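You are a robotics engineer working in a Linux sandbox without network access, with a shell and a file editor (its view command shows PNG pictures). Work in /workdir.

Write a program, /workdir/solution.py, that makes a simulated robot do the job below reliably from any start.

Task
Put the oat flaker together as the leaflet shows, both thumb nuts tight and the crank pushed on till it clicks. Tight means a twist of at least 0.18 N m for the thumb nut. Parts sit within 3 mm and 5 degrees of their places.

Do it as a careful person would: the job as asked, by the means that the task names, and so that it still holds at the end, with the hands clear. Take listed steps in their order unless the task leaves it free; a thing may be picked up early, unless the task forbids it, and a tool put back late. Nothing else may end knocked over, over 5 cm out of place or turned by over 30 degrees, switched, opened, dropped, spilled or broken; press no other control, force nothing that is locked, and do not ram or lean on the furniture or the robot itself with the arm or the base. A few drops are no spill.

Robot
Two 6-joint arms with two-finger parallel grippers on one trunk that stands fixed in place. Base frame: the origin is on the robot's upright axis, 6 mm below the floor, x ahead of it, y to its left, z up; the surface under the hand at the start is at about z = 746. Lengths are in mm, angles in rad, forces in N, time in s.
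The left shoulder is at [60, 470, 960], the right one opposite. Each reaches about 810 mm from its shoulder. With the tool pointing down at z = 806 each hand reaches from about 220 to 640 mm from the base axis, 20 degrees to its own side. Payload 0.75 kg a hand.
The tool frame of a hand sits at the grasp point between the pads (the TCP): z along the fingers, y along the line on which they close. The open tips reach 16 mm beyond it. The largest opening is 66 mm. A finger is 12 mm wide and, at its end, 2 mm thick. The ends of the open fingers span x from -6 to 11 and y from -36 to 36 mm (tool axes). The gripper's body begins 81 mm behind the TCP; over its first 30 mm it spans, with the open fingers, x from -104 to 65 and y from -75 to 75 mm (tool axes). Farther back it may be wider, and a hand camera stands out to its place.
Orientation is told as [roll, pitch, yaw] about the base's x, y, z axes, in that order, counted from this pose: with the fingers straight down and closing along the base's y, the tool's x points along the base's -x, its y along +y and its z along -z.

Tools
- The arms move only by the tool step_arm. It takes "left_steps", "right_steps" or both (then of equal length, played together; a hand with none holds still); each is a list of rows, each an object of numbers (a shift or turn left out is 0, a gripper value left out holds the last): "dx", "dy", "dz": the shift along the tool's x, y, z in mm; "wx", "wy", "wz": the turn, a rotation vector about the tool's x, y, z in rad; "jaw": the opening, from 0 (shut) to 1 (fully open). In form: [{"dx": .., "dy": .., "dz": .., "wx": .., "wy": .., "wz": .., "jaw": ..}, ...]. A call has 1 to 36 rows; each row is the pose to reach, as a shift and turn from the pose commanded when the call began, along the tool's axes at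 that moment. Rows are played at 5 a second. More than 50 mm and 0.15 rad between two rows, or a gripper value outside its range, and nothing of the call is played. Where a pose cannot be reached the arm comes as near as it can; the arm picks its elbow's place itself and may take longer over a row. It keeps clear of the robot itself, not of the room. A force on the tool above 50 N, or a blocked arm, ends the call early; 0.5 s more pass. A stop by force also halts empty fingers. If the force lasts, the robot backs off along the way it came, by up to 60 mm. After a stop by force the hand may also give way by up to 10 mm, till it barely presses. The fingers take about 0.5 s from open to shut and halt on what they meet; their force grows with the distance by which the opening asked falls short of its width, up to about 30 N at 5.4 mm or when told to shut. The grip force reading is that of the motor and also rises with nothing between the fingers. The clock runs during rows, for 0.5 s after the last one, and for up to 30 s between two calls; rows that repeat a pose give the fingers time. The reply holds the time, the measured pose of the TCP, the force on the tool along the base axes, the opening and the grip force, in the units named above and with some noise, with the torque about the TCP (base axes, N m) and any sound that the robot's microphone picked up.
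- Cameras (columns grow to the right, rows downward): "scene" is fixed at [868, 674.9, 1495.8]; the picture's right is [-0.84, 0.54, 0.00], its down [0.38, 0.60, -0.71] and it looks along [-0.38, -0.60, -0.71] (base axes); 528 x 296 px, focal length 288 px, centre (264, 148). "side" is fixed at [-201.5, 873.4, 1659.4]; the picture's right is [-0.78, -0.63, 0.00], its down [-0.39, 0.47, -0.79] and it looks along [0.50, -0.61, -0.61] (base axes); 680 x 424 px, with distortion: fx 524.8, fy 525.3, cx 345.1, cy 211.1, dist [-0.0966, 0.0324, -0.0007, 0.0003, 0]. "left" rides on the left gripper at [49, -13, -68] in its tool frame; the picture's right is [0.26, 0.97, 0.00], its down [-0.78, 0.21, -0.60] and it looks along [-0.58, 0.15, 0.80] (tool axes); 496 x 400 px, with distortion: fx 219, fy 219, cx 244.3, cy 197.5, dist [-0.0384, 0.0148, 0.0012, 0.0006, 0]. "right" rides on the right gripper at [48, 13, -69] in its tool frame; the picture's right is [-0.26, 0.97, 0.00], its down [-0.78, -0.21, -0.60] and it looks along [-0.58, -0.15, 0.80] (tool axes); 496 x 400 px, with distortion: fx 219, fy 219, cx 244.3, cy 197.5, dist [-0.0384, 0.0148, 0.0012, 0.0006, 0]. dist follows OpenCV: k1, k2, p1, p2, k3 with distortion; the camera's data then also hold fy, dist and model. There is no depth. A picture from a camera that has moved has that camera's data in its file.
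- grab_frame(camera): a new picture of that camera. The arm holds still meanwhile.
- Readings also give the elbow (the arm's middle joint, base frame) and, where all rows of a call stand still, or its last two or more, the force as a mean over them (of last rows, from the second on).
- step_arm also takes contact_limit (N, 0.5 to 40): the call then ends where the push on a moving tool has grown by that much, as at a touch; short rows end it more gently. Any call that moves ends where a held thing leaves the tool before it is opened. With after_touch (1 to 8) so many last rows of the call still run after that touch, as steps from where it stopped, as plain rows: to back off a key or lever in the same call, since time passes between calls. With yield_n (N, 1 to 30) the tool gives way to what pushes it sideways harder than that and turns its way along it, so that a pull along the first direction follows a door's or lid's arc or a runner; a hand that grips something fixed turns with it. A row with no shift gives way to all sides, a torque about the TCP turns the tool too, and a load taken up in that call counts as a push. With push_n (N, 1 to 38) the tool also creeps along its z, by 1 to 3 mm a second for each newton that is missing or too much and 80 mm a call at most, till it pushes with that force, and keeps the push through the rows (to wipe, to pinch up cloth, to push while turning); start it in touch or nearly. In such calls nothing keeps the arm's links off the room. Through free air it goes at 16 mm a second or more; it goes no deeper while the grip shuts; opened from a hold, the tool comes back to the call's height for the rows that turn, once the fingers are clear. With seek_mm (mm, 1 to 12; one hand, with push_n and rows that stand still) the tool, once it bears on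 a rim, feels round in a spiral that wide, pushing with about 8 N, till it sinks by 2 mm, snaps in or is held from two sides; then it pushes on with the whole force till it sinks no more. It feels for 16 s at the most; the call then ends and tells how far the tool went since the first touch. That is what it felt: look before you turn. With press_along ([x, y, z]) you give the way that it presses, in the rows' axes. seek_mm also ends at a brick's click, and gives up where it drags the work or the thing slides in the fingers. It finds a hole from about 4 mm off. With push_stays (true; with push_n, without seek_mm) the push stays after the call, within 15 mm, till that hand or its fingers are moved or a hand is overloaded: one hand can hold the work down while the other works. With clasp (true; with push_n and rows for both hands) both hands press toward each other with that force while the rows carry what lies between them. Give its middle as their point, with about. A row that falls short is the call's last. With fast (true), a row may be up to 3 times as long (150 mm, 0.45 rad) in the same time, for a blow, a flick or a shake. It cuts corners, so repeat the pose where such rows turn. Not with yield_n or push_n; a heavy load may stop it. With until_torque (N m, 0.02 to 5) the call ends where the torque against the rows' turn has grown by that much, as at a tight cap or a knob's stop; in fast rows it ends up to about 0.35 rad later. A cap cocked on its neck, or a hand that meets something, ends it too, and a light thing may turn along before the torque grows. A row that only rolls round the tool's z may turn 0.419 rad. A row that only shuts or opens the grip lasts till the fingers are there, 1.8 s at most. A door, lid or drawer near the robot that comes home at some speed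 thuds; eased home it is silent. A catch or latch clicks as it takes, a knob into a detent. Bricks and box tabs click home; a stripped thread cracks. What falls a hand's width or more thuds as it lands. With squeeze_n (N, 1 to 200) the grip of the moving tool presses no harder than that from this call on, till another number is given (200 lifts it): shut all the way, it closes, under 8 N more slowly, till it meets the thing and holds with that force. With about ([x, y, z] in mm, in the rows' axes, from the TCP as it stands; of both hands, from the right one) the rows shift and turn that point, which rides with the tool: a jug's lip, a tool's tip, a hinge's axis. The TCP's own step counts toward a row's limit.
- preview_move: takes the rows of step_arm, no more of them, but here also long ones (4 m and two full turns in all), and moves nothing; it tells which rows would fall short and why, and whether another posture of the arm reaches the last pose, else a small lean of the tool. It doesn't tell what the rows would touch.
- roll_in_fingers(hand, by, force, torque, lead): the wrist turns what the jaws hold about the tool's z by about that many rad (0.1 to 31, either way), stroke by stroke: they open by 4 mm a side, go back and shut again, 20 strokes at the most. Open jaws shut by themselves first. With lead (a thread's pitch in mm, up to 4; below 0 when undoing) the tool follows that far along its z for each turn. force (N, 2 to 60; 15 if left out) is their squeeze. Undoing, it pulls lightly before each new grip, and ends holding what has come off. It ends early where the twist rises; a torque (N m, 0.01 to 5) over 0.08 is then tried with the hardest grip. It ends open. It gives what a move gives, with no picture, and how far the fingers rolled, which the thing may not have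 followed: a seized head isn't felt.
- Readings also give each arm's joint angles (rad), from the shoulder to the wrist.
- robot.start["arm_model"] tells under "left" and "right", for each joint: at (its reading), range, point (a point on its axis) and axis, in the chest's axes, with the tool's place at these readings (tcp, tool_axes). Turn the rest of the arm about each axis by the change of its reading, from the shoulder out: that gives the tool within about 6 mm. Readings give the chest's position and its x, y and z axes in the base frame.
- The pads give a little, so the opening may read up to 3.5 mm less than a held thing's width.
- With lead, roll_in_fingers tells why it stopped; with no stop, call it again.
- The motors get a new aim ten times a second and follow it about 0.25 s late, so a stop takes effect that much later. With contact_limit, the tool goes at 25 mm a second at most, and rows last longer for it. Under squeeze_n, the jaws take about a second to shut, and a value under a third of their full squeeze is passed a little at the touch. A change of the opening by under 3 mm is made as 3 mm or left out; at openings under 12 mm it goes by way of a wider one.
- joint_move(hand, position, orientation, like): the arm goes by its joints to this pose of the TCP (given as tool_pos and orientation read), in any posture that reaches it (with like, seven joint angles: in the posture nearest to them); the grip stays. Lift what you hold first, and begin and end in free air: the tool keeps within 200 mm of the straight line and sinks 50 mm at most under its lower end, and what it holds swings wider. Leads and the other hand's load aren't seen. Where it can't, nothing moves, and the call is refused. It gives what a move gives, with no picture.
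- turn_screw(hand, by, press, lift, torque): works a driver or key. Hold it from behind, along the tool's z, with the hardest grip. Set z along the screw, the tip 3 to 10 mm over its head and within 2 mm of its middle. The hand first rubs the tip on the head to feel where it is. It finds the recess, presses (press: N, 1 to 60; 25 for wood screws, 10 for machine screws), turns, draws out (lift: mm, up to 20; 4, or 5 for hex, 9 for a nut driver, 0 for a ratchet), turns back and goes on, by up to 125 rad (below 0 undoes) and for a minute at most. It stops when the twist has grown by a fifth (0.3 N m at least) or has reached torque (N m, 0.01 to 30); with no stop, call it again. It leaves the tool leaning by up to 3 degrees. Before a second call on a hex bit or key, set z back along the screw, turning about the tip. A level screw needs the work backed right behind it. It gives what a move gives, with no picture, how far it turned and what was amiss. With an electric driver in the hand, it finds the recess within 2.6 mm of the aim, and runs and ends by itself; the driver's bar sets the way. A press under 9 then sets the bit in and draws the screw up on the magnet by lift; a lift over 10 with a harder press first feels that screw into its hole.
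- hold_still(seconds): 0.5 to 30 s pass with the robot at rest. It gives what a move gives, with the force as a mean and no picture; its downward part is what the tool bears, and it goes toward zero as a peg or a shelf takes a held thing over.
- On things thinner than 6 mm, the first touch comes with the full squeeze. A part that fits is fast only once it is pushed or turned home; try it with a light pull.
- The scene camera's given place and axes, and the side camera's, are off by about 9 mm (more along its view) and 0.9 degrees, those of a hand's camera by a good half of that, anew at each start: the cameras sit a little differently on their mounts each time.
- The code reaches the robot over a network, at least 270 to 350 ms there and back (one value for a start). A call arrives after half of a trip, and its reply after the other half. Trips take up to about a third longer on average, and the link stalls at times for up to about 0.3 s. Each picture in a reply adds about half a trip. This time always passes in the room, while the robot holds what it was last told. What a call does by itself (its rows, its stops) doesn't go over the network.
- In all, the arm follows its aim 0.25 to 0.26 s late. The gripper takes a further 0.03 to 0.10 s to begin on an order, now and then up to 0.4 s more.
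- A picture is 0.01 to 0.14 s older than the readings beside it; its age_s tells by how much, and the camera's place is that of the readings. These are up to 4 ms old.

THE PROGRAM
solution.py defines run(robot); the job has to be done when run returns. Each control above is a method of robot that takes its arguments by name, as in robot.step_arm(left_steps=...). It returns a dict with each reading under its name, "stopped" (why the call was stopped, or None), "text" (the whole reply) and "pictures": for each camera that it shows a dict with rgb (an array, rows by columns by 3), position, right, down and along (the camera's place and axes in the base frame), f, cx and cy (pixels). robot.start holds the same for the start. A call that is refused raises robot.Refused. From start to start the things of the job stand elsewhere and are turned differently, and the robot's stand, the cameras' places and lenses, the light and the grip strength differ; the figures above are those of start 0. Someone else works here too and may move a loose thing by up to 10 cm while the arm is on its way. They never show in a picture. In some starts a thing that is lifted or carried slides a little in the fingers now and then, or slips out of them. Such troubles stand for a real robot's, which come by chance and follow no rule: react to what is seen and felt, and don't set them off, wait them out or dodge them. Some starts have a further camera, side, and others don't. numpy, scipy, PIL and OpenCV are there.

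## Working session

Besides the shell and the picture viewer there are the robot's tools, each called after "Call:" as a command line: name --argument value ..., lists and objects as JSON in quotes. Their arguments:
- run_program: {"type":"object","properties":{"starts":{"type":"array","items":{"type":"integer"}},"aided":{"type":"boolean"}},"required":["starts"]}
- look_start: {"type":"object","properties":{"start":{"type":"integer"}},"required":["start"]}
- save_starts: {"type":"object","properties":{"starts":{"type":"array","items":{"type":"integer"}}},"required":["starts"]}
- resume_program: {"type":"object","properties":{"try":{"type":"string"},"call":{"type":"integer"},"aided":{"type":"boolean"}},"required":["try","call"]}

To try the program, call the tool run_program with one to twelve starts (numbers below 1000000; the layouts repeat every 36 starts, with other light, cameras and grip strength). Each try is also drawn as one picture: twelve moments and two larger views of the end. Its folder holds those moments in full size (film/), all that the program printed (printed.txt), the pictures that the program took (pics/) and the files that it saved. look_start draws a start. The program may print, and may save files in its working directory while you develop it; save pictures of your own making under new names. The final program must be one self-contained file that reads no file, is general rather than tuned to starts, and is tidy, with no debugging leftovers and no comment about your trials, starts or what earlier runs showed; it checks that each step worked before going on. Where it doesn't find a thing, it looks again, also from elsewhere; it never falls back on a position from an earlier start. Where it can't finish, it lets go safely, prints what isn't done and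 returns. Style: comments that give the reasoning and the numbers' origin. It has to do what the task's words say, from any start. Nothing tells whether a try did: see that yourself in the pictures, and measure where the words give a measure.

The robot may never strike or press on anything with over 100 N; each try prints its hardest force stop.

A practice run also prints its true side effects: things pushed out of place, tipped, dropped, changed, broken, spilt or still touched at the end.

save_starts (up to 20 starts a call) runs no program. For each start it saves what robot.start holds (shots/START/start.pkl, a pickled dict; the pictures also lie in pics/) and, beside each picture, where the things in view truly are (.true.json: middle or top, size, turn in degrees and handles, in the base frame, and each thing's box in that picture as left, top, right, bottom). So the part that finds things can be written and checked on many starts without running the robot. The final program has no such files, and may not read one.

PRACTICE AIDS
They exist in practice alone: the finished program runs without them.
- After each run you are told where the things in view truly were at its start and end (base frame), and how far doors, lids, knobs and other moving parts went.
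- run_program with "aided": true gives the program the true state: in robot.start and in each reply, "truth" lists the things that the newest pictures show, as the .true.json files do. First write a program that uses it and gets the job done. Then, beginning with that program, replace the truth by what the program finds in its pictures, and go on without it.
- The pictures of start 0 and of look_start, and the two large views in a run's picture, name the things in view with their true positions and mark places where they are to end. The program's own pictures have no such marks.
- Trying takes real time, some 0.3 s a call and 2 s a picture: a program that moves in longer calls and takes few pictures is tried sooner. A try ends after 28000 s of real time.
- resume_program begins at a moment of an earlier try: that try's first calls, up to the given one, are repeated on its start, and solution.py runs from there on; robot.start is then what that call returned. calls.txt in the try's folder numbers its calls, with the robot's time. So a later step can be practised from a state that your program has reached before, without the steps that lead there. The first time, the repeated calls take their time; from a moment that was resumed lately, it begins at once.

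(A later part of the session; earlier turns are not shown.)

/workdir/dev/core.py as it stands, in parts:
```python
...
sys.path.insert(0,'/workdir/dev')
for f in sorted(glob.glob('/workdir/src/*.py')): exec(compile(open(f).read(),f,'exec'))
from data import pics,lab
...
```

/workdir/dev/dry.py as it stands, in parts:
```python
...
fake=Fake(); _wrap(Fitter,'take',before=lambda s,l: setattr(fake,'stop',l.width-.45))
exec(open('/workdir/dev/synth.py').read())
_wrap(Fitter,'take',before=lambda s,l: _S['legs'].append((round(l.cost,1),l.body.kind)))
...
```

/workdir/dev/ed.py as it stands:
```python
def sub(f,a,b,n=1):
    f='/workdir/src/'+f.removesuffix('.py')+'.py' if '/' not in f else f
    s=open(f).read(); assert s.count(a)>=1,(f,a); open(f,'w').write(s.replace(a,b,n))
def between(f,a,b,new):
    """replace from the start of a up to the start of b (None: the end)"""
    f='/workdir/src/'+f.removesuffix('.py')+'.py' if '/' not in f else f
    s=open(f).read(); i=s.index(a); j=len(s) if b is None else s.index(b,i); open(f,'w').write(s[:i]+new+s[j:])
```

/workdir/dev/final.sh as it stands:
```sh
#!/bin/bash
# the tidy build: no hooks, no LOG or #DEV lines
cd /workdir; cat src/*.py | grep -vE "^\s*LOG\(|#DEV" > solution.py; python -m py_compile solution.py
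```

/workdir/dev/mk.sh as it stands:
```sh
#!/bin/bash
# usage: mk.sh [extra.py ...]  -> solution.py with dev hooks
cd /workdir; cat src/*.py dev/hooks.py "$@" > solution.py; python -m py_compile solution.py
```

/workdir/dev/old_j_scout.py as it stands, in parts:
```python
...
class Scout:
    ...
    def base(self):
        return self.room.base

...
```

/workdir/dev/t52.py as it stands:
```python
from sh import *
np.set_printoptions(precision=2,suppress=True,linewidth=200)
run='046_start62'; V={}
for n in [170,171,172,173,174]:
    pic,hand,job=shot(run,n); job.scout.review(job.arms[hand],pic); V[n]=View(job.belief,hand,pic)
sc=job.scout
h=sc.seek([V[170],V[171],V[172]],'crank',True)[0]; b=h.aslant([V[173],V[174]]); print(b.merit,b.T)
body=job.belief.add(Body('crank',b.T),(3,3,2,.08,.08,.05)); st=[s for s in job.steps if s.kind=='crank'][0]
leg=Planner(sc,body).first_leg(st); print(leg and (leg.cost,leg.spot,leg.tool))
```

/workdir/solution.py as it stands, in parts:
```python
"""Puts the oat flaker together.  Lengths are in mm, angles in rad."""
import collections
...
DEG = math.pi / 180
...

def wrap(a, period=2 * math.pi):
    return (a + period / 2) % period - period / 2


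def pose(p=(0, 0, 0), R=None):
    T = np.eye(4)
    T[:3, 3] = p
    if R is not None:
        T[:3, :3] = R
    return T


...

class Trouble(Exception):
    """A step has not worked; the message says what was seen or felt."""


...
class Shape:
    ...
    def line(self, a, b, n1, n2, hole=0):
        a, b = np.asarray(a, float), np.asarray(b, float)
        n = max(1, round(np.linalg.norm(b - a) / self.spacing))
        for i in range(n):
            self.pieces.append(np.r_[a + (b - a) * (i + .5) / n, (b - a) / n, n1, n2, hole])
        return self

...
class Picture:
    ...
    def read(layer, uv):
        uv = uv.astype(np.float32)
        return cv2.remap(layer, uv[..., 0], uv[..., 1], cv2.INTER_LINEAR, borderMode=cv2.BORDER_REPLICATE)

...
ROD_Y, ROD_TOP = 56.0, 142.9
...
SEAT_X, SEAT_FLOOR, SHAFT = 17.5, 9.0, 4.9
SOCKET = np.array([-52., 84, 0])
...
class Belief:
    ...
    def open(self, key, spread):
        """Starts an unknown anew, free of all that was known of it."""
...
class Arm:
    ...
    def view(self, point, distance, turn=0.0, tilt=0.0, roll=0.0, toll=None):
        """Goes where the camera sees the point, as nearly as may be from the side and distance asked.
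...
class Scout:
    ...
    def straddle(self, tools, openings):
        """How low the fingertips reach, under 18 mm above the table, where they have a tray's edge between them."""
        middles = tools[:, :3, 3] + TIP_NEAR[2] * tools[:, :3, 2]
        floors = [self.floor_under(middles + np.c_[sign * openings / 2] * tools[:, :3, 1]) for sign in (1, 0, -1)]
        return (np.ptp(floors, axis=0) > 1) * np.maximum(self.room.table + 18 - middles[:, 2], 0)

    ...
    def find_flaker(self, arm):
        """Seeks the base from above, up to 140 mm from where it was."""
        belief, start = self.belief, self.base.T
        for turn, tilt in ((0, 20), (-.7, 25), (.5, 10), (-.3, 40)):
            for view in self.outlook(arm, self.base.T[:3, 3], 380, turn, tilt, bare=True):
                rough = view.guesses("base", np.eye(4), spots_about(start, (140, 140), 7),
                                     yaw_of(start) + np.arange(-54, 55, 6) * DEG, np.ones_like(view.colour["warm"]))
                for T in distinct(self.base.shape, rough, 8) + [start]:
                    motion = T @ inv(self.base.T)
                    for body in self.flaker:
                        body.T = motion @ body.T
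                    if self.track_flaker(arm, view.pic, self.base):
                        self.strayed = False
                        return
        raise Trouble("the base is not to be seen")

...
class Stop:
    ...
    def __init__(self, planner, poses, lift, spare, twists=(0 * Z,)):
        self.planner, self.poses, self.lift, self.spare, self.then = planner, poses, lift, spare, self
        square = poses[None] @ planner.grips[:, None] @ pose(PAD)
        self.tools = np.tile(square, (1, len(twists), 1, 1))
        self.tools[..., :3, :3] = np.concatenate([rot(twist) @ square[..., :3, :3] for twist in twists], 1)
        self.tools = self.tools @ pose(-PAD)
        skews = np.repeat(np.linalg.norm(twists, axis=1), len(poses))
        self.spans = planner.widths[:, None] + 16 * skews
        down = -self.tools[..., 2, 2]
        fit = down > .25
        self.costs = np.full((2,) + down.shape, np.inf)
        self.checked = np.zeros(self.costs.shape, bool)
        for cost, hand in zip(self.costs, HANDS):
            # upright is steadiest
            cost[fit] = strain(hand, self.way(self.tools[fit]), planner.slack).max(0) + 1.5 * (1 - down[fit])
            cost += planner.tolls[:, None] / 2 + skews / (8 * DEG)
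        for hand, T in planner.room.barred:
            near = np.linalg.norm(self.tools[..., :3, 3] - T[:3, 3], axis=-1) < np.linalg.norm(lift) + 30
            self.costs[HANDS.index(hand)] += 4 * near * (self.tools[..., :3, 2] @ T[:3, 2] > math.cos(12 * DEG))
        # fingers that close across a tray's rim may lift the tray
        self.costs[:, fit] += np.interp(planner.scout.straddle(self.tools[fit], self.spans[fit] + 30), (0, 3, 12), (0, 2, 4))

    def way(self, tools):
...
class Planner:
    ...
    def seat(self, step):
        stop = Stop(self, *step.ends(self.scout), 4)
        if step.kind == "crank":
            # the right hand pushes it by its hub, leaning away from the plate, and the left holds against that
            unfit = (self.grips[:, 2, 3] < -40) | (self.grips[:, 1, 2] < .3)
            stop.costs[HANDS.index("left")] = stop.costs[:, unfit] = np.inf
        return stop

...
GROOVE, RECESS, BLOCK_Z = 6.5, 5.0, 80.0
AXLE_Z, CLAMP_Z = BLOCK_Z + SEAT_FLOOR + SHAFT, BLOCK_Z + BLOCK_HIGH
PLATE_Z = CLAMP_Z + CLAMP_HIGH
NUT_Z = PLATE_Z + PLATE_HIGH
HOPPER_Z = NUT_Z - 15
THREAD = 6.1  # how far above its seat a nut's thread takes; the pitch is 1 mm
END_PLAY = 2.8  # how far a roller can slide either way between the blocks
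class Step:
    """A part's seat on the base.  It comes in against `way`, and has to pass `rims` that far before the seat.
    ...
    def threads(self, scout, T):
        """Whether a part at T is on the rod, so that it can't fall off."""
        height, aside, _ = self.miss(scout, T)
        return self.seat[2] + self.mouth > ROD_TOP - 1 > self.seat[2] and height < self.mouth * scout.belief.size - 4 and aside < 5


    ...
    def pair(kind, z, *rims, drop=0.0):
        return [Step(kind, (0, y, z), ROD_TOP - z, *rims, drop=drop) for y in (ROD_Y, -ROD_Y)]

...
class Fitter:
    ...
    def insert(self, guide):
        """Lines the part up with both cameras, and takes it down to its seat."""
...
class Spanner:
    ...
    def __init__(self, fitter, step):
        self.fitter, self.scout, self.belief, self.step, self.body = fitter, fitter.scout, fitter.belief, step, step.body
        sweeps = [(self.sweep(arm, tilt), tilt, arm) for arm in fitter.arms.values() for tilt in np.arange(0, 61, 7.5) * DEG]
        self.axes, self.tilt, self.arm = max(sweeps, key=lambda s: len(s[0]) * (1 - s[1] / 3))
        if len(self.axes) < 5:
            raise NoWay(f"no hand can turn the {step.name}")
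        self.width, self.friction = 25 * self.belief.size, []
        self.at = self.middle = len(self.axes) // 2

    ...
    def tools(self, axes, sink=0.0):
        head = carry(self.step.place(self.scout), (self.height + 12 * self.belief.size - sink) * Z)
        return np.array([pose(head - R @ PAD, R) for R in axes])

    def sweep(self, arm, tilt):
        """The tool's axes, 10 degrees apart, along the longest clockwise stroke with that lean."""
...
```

```bash
cd /workdir; cat > dev/lint.py <<'EOF'
import ast,collections,builtins,re
src=open('/workdir/solution.py').read(); t=ast.parse(src)
loads=collections.Counter()
for n in ast.walk(t):
    if isinstance(n,ast.Name) and isinstance(n.ctx,ast.Load): loads[n.id]+=1
    if isinstance(n,ast.Attribute) and isinstance(n.ctx,ast.Load): loads[n.attr]+=1
for n in ast.walk(t):
    if isinstance(n,(ast.FunctionDef,ast.ClassDef)) and not loads[n.name] and not n.name.startswith('__'): print('unused def',n.name,n.lineno)
    if isinstance(n,ast.Attribute) and isinstance(n.ctx,ast.Store) and not loads[n.attr]: print('unused attr',n.attr,n.lineno)
    if isinstance(n,ast.Name) and isinstance(n.ctx,ast.Store) and not loads[n.id] and n.id!='_': print('unused name',n.id,n.lineno)
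    if isinstance(n,ast.FunctionDef):
        L={m.id for m in ast.walk(n) if isinstance(m,ast.Name) and isinstance(m.ctx,ast.Load)}
        S={m.id for m in ast.walk(n) if isinstance(m,ast.Name) and isinstance(m.ctx,ast.Store)}|{a.arg for a in n.args.args}
        if S-L-{'_','self','cls'}: print('unused local',n.name,S-L-{'_','self','cls'})
import symtable
g={s.get_name() for s in symtable.symtable(src,'s','exec').get_symbols() if s.is_assigned() or s.is_imported() or s.is_namespace()}
def walk(tb):
    for s in tb.get_symbols():
        if s.is_global() and s.is_referenced() and s.get_name() not in g and not hasattr(builtins,s.get_name()): print('undefined',s.get_name(),tb.get_name())
    for c in tb.get_children(): walk(c)
walk(symtable.symtable(src,'s','exec'))
for i,l in enumerate(src.split('\n'),1):
    if len(l)>124: print('long',i,len(l),l.strip()[:60])
print('blank runs',[src[:m.start()].count('\n') for m in re.finditer('\n\n\n\n',src)])
print('sections',[(src[:m.start()].count('\n'),src[m.start()-3:m.start()].count('\n')) for m in re.finditer('# -----',src)])
EOF
python dev/lint.py; grep -niE "(#|\"\"\").*(trial|start [0-9]|\bruns?\b|earlier|tried|debug|practice)" solution.py | cut -c1-170
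```

```text
unused def wrap 39
unused def between 94
unused local find_flaker {'belief'}
unused attr trust 490
long 116 142 the rim of a hole (1 if it is darker inside, 2 if it may be 
long 1987 125 self.costs[:, fit] += np.interp(planner.scout.straddle(self.
long 2178 131 return self.seat[2] + self.mouth > ROD_TOP - 1 > self.seat[2
long 2187 128 rollers = [Step(kind, (x, 0, AXLE_Z), 22, 10.5, drop=2) for 
long 2190 125 + pair("nut", NUT_Z, drop=THREAD) + [Step("hopper", (0, 0, H
long 2191 129 + [Step("crank", (-SEAT_X, -76, AXLE_Z), 15.4 + END_PLAY, dr
long 2509 125 sweeps = [(self.sweep(arm, tilt), tilt, arm) for arm in fitt
blank runs []
sections [(19, 3), (109, 3), (261, 3), (491, 1), (566, 3), (755, 3), (937, 3), (1117, 3), (1238, 3), (1539, 3), (1903, 3), (2123, 2), (2193, 3), (2493, 3), (2612, 3), (2725, 3)]
197:        """Middles, runs and weights of the edges that face the eye, and the way to their lighter side if known."""
406:        # the search runs along the directions in which the prior moves the outline most
1048:        """How clearly something runs along a roller's axis at y: only the long shaft reaches beyond 70 mm."""
2052:                # a tray's floor is always near, so room from its rim and holders is tried by shifts
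2497:    """Runs a nut down its rod and tightens it, in strokes about the rod.
```

```bash
cd /workdir; cat src/d_links.py src/f_belief.py
```

```text
# ---------------------------------------------------------------- the arms' geometry

# Link lengths and joint ranges as robot.start["arm_model"] gives them.  The joints are waist,
# shoulder, elbow, forearm roll, wrist pitch and tool roll, all signed as on the right arm.
SHOULDER = {"left": np.array([60., 470, 960]), "right": np.array([60., -470, 960])}
UPPER_ARM, FOREARM, HAND = np.array([59.55, 0, 300]), 300.0, 199.7
LOWEST = np.array([-3.05, -1.81, .04, -3.05, -1.83, -3.05])
HIGHEST = np.array([3.05, 1.22, 3.10, 3.05, 2.19, 3.05])
FINGERS_DOWN = np.diag([-1., 1, -1])
TOOL_IN_WRIST = np.array([[0, 0, 1.], [0, 1, 0], [-1, 0, 0]])
# Where the hand cameras' pictures say they sit in the tool frame.
MOUNT = {"left": pose([48.85, -11.85, -69.35], rot([-.5435, -.418, 1.2634])),
         "right": pose([47.17, 13.45, -69.8], rot([-.4485, -.5817, 1.7585]))}


def chain(hand, q):
    """The tool's pose, and each joint's axis and a point on it."""
    waist = rot(q[0] * Z)
    elbow = SHOULDER[hand] + waist @ rot(q[1] * Y) @ UPPER_ARM
    fore = waist @ rot((q[1] + q[2] - math.pi / 2) * Y)
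    wrist = elbow + FOREARM * fore[:, 0]
    rolled = fore @ rot(q[3] * X)
    last = rolled @ rot(q[4] * Y) @ rot(q[5] * X)
    axes = np.array([Z, waist[:, 1], waist[:, 1], fore[:, 0], rolled[:, 1], last[:, 0]])
    points = np.array([SHOULDER[hand], SHOULDER[hand], elbow, wrist, wrist, wrist])
    return pose(wrist + HAND * last[:, 0], last @ TOOL_IN_WRIST), axes, points


def tool_at(hand, q):
    return chain(hand, q)[0]


def jacobian(hand, q):
    T, axes, points = chain(hand, q)
    return np.r_[np.cross(axes, T[:3, 3] - points).T, axes.T]


def joints_for(hand, T):
    """Joint angles for one pose or many, elbow up and wrist pitched down; NaN where out of reach."""
    T = np.asarray(T)
    w = T[..., :3, 3] - HAND * T[..., :3, 2] - SHOULDER[hand]
    upper, lean = np.linalg.norm(UPPER_ARM), math.atan2(UPPER_ARM[0], UPPER_ARM[2])
    c = ((w * w).sum(-1) - upper ** 2 - FOREARM ** 2) / (2 * upper * FOREARM)
    bend = np.arccos(np.where(np.abs(c) <= 1, c, np.nan))
    waist = np.arctan2(w[..., 1], w[..., 0])
    shoulder = (np.arctan2(np.hypot(w[..., 0], w[..., 1]), w[..., 2]) - lean
                - np.arctan2(FOREARM * np.sin(bend), upper + FOREARM * np.cos(bend)))
    dip = shoulder + bend + lean - math.pi / 2
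    fore = np.stack([np.cos(waist) * np.cos(dip), np.sin(waist) * np.cos(dip), -np.sin(dip)], -1)
    side = np.stack([-np.sin(waist), np.cos(waist), 0 * waist], -1)
    M = np.stack([fore, side, np.cross(fore, side)], -2) @ T[..., :3, :3] @ TOOL_IN_WRIST.T
    return np.stack([waist, shoulder, bend + lean, np.arctan2(M[..., 1, 0], -M[..., 2, 0]),
                     np.arccos(np.clip(M[..., 0, 0], -1, 1)), np.arctan2(M[..., 0, 1], M[..., 0, 2])], -1)


def weight_torques(hand, q, load=0.0):
    """The torque (N m) of the links' weight and a held load (kg) about each joint.

    The masses are rough ones for an arm of this class; only the proportions matter,
    as the give per N m is estimated.
    """
    T, axes, points = chain(hand, q)
    masses = [(.8, (points[1] + points[2]) / 2, 2), (.85, (points[2] + points[3]) / 2, 3),
              (.75, points[3] + 90 * T[:3, 2], 5), (load, T[:3, 3], 5)]
    torque = np.zeros(6)
    for mass, centre, last in masses:
        torque[:last] += (np.cross(centre - points, -.00981 * mass * Z) * axes).sum(1)[:last]
    return torque


def leaning(heading, tilt, roll=0.0):
    """The tool's axes when its fingers point down and, by `tilt`, toward the heading."""
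    return rot(heading * Z) @ rot(-tilt * Y) @ FINGERS_DOWN @ rot(roll * Z)


# ---------------------------------------------------------------- what the robot knows

class Body:
    """A thing in the room.  T is its pose in the base frame or, while held, in that hand's tool frame."""

    def __init__(self, kind, T):
        self.kind, self.T, self.hand, self.fitted = kind, T, None, False
        self.shape = SHAPES[kind]


class Belief:
    """A Kalman filter over the arms' errors, the kit's size and the poses of all things.

    The readings are off by up to 30 mm at the fingers, but nearly all of that is a fixed zero
    error of each joint, plus its give under load and the camera's seat on the hand.  What is
    left ("play") is about 1.5 mrad a joint and changes as the arm travels.
    """

    PLAY = .0015
    # what a match can't tell better, however long its edges: blur and the shape's own error
    FLOOR = np.diag(np.array([.12, .12, .3, .0015, .0015, .001, .002]) ** 2)

    def __init__(self):
        self.slots, self.x, self.P, self.bodies = {}, np.zeros(0), np.zeros((0, 0)), []
        self.q = {hand: np.zeros(6) for hand in HANDS}
        self.jaws = dict.fromkeys(HANDS, 66.0)
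        for hand in HANDS:
            self.open(("zero", hand), [.025, .025, .025, .04, .03, .04])
            self.open(("give", hand), [0, .001, .002, .004, .004, 0])
            self.open(("play", hand), [self.PLAY] * 6)
            self.open(("seat", hand), [4, 4, 4, .006, .006, .006])
        self.open("size", [.03])
        self.x[self.slots["size"]] = .96
        self.first = self.P.copy()

    def open(self, key, spread):
        """Starts an unknown anew, free of all that was known of it."""
        if key not in self.slots:
            n = len(self.x)
            self.slots[key] = slice(n, n + len(spread))
            self.x, self.P = np.pad(self.x, (0, len(spread))), np.pad(self.P, (0, len(spread)))
        s = self.slots[key]
        self.P[s], self.P[:, s] = 0, 0
        self.P[s, s] = np.diag(np.square(spread))

    def add(self, body, spread):
        if body not in self.bodies:
            self.bodies.append(body)
        self.open(body, spread)
        return body

    def loosen(self, key, spread):
        s = self.slots[key]
        self.P[s, s] += np.diag(np.square(spread))

    def jolt(self, bodies, spread):
        """These bodies may have moved as one, by a nudge of the first."""
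        A = self.rows(*[(body, lever(body.T[:3, 3] - bodies[0].T[:3, 3]).T) for body in bodies])
        self.P += A.T * np.square(spread) @ A

    def __getitem__(self, key):
        return self.x[self.slots[key]]

    def doubt(self, key):
        return np.sqrt(np.diag(self.P)[self.slots[key]])

    @property
    def size(self):
        return self["size"][0]

    def held(self, hand):
        return next((body for body in self.bodies if body.hand == hand), None)

    def moved(self, hand, q):
        """Takes new joint readings; the play is forgotten over about half a radian of travel."""
        keep, s = math.exp(-np.linalg.norm(q - self.q[hand]) / .5), self.slots["play", hand]
        self.x[s] *= keep
        self.P[s] *= keep
        self.P[:, s] *= keep
        self.loosen(("play", hand), [self.PLAY * math.sqrt(1 - keep * keep)] * 6)
        self.q[hand] = q

    def torques(self, hand, q):
        return weight_torques(hand, q, MASS[self.held(hand).kind] if self.held(hand) else 0)

    def error(self, hand, q):
        """The true joint angles less the read ones."""
        return self["zero", hand] + self["play", hand] + self["give", hand] * self.torques(hand, q)

    def rows(self, *terms):
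        H = np.zeros((len(terms[0][1]), len(self.x)))
        for key, block in terms:
            H[:, self.slots[key]] += block
        return H

    def tool(self, hand):
        return tool_at(hand, self.q[hand] + self.error(hand, self.q[hand]))

    def camera(self, hand):
        return self.tool(hand) @ nudge(MOUNT[hand], self["seat", hand])

    def where(self, body):
        return self.tool(body.hand) @ body.T if body.hand else body.T

    def tool_rows(self, hand):
        """How the tool's pose changes with the unknowns."""
        q = self.q[hand]
        J = jacobian(hand, q + self.error(hand, q))
        return self.rows((("zero", hand), J), (("play", hand), J), (("give", hand), J * self.torques(hand, q)))

    def riding_rows(self, hand, point, key=None):
        """The same for a point that rides on the tool and has an unknown nudge of its own there."""
        T = self.tool(hand)
        H = lever(point - T[:3, 3]) @ self.tool_rows(hand)
        return H if key is None else H + self.rows((key, both(T[:3, :3])))

    def body_rows(self, body):
        if body.hand:
            return self.riding_rows(body.hand, self.where(body)[:3, 3], body)
        return self.rows((body, np.eye(6)))

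    def sight(self, hand, T, rows, sized=True):
        """A pose as that hand's camera has it, and how it and the size change with the unknowns."""
        C = self.camera(hand)
        H = rows - lever(T[:3, 3] - C[:3, 3]) @ self.riding_rows(hand, C[:3, 3], ("seat", hand))
        return inv(C) @ T, np.r_[both(C[:3, :3].T) @ H, self.rows(("size", np.eye(1) * sized))]

    def learn(self, H, info, pull):
        """Takes in a measurement of H x, given as inverse covariance and gradient at the present mean."""
        PH = self.P @ H.T
        gain = PH @ np.linalg.inv(np.eye(len(H)) + info @ H @ PH)
        self.x += gain @ pull
        self.P -= gain @ info @ PH.T
        self.P = (self.P + self.P.T) / 2
        for body in self.bodies:
            body.T = nudge(body.T, self[body])
            self.x[self.slots[body]] = 0

    def accept(self, match, M, H, size):
        """Takes in a match of something that was expected at M with that size."""
        damp = np.linalg.inv(np.eye(7) + match.info @ self.FLOOR)
        miss = np.r_[gap(match.T, M), match.size - size]
        self.learn(H, damp @ match.info, damp @ (match.info @ miss + match.pull))

    def tie(self, body, T, hand, H, spread):
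        """Gives a body a new pose that changes with the unknowns by H, and has some doubt of its own."""
        F = np.eye(len(self.x))
        F[self.slots[body]] = H
        body.T, body.hand, self.P = T, hand, F @ self.P @ F.T
        self.loosen(body, spread)

    def release(self, body, spread):
        """Lets a held body stand in the room."""
        self.tie(body, self.where(body), None, self.body_rows(body), spread)

    def rest_on(self, body, T, support, spread):
        self.tie(body, T, None, lever(T[:3, 3] - support.T[:3, 3]) @ self.body_rows(support), spread)

    def covers(self, hand, but=()):
        """All that may hide something from that hand's camera, in the camera's frame."""
        back = inv(self.camera(hand))
        found = [(b.shape, back @ self.where(b), self.size, 1.0) for b in self.bodies if b not in but]
        found.append((DECK, back, 1, 4))
        for other in HANDS:
            T = back @ self.tool(other)
            found += [(FINGER, T @ finger_pose(sign, self.jaws[other]), 1, .6 if other == hand else 2.5)
                      for sign in (1, -1)]
            if other != hand:
                found.append((PALM, T, 1, 4))
        return found

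    def match(self, hand, pic, body, extra=0.0, tries=4):
        """Looks for a body near where it is expected; `extra` is further doubt about its pose."""
        M, H = self.sight(hand, self.where(body), self.body_rows(body))
        further = H[:, self.slots[body]] * extra
        P = H @ self.P @ H.T + further @ further.T + self.FLOOR
        return Match(pic, body.shape, M, self.size, P, self.covers(hand, [body]), tries)

    def take(self, hand, body, match):
        self.accept(match, *self.sight(hand, self.where(body), self.body_rows(body)), self.size)
```

```bash
cd /workdir; sed -n 1,22p src/b_shape.py; grep -n "\.miss\b" src/*.py | grep -v "step.miss\|self.miss(" ; grep -n "\.first\b\|self.line\b\|\.line\b" src/*.py | cut -c1-140; tail -c 200 src/c_picture.py | cat -A | tail -3; grep -n "#" src/b_shape.py src/c_picture.py | cut -c1-160
```

```text
# ---------------------------------------------------------------- shapes

class Shape:
    """A thing as its sharp edges (for matching pictures) and convex solids (for hiding and bumping).

    An edge is kept as short pieces: middle, run, the normals of its two faces, and a flag for
    the rim of a hole (1 if it is darker inside, 2 if it may be either).  Barrels are round walls, whose outline depends on the point of view.
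    """

    def __init__(self, spacing=1.5):
        self.spacing = spacing
        self.pieces, self.barrels, self.corners = [], [], []

    def line(self, a, b, n1, n2, hole=0):
        a, b = np.asarray(a, float), np.asarray(b, float)
        n = max(1, round(np.linalg.norm(b - a) / self.spacing))
        for i in range(n):
            self.pieces.append(np.r_[a + (b - a) * (i + .5) / n, (b - a) / n, n1, n2, hole])
        return self

src/c_picture.py:230:        line.miss = (w * offset).sum(1) / (wsum + 1e-9)
src/b_shape.py:51:            self.line(a + lo * w, b + lo * w, -w, out[i]).line(a + hi * w, b + hi * w, w, out[i])
src/b_shape.py:53:                self.line(a + lo * w, a + hi * w, out[i], out[i - 1])
src/c_picture.py:212:                self.line, self.length, self.seen = line, line.length, line.length / max(line.whole, 1)
src/e_parts.py:23:            s.line(a, b, Z, unit(np.cross(Z, b - a)), hole=1)
src/e_parts.py:186:            s.line(*carry(finger_pose(sign, 66), [a, b]), -Z, Z)
src/f_belief.py:34:        self.first = self.P.copy()
   line.miss = (w * offset).sum(1) / (wsum + 1e-9)$
        line.trust = wsum$
        return z, line.found @ line.weight / line.length, line.J.T * wsum @ line.J, line.J.T @ (wmiss - wsum * (A @ step))$
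src/b_shape.py:3:# ---------------------------------------------------------------- shapes
src/b_shape.py:95:        # a fold beside a face seen nearly edge-on melts into the outline next to it
src/c_picture.py:3:# ---------------------------------------------------------------- matching shapes to pictures
src/c_picture.py:18:        # brightness, red against blue and green against both; hue counts more, as shade leaves it alone
src/c_picture.py:22:        # contrast is taken against the brightness nearby, so that a shadowed edge counts as a lit one does
src/c_picture.py:70:                # print and other clutter has edges everywhere, and so proves little
src/c_picture.py:87:        # of two clear edges side by side the stronger one is the better guess
src/c_picture.py:110:        # pieces are thinned evenly along the edges, to one in about 2.5 pixels at the most
src/c_picture.py:147:        # the search runs along the directions in which the prior moves the outline most
src/c_picture.py:184:    NOISE = 1.6  # px, as if each pixel of edge were that far off: neighbours err together, by about 0.3 px
```

```bash
cd /workdir; cat > /tmp/e.py <<'EOF'
import sys,glob; sys.path.insert(0,'/workdir/dev')
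from ed import *
between('a_head','def wrap(','def pose(','')
between('a_head','def between(','class Trouble','')
sub('a_head','"""Puts the oat flaker together.  Lengths are in mm, angles in rad."""','''"""Puts the oat flaker together, in the leaflet's order.  Lengths are in mm, angles in rad.

The parts' outlines are matched to the hand cameras' pictures, which also tells how far the arms'
readings are off.  Each part is then taken, measured in the fingers, felt into its guide, let go
and looked at in its seat.  What slips, jams or has been moved is sought and tried again.
"""''')
sub('j_scout','belief, start = self.belief, self.base.T','start = self.base.T')
sub('c_picture',"""        line.miss = (w * offset).sum(1) / (wsum + 1e-9)
        line.trust = wsum
""","")
sub('c_picture',"self.line, self.length, self.seen = line, line.length,","self.length, self.seen = line.length,")
sub('f_belief',"        self.first = self.P.copy()\n","")
sub('b_shape',"2 if it may be either).  Barrels are round walls, whose outline depends on the point of view.","2 if it may be either).  Barrels are round walls,\n    whose outline depends on the point of view.")
sub('k_plan',"""        self.costs[:, fit] += np.interp(planner.scout.straddle(self.tools[fit], self.spans[fit] + 30), (0, 3, 12), (0, 2, 4))
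""","""        depths = planner.scout.straddle(self.tools[fit], self.spans[fit] + 30)
        self.costs[:, fit] += np.interp(depths, (0, 3, 12), (0, 2, 4))
""")
sub('l_steps',"""        return self.seat[2] + self.mouth > ROD_TOP - 1 > self.seat[2] and height < self.mouth * scout.belief.size - 4 and aside < 5
""","""        has_rod = self.seat[2] + self.mouth > ROD_TOP - 1 > self.seat[2]
        return has_rod and height < self.mouth * scout.belief.size - 4 and aside < 5
""")
between('l_steps',"    rollers = [Step(",None,'''    rollers = [Step(kind, (x, 0, AXLE_Z), 22, 10.5, drop=2)
               for kind, x in (("short roller", SEAT_X), ("long roller", -SEAT_X))]
    return [Step("cup", (0, 0, -RECESS), RECESS), *pair("side", -GROOVE, GROOVE), *pair("block", BLOCK_Z), *rollers,
            *pair("clamp", CLAMP_Z, drop=3), Step("plate", (0, 0, PLATE_Z), ROD_TOP - PLATE_Z),
            *pair("nut", NUT_Z, drop=THREAD), Step("hopper", (0, 0, HOPPER_Z), 15), Step("lid", (0, 0, HOPPER_Z + 79), 7),
            Step("crank", (-SEAT_X, -76, AXLE_Z), 15.4 + END_PLAY, drop=-END_PLAY - .7, way=-Y),
            Step("brush", SOCKET, 21.7)]
''')
sub('n_nut',"""        sweeps = [(self.sweep(arm, tilt), tilt, arm) for arm in fitter.arms.values() for tilt in np.arange(0, 61, 7.5) * DEG]
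""","""        tilts = np.arange(0, 61, 7.5) * DEG
        sweeps = [(self.sweep(arm, tilt), tilt, arm) for arm in fitter.arms.values() for tilt in tilts]
""")
sub('k_plan',"so room from its rim and holders is tried by shifts","so the room from its rim and holders is told by shifting the part")
sub('k_plan',"# a tray's floor is always near, so the room from its rim and holders is told by shifting the part","# a tray's floor is always near, so shifts tell the room from its rim and holders")
for i,f in enumerate(sorted(glob.glob('/workdir/src/*.py'))):
    s=open(f).read().strip('\n'); open(f,'w').write('\n\n'*(i>0)+s+'\n')
EOF
python /tmp/e.py; dev/final.sh; python dev/lint.py; dev/mk.sh; (timeout 560 python dev/dry.py 40 41 > /tmp/a.txt 2>&1 & (cd dev; python t52.py | head -1) > /tmp/b.txt 2>&1; wait); cat /tmp/a.txt /tmp/b.txt; dev/final.sh; rm -rf dev/src_048; cp -r src dev/src_048; tail -22 solution.py; md5sum solution.py
```

```text
blank runs []
sections [(24, 3), (106, 3), (259, 3), (489, 3), (564, 3), (753, 3), (934, 3), (1114, 3), (1235, 3), (1536, 3), (1900, 3), (2122, 3), (2195, 3), (2495, 3), (2615, 3), (2728, 3)]
40 ok calls 697 sim 2056 cpu 46 legs 25 []  
41 ok calls 632 sim 1862 cpu 43 legs 18 [(16.0, 'block')]  
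0.7922334218290601 [[   0.48   -0.87   -0.06  420.76]
            if not step.done:
                return

    def finish(self):
        for arm in self.arms.values():
            with contextlib.suppress(*SETBACKS):
                if arm.load:
                    self.fitter.put_by(arm)
            with contextlib.suppress(*SETBACKS):
                arm.park()
        undone = [step.name for step in self.steps if not step.done]
        print("Not fitted: " + ", ".join(undone) if undone else "The oat flaker is together", *self.doubts, sep="; ")


def run(robot):
    job = Job(robot)
    try:
        job.prepare()
        job.work()
    except SETBACKS as trouble:
        print(trouble)
    job.finish()
8f67cb90c2aba01f07829dc85d1413a8  solution.py
```

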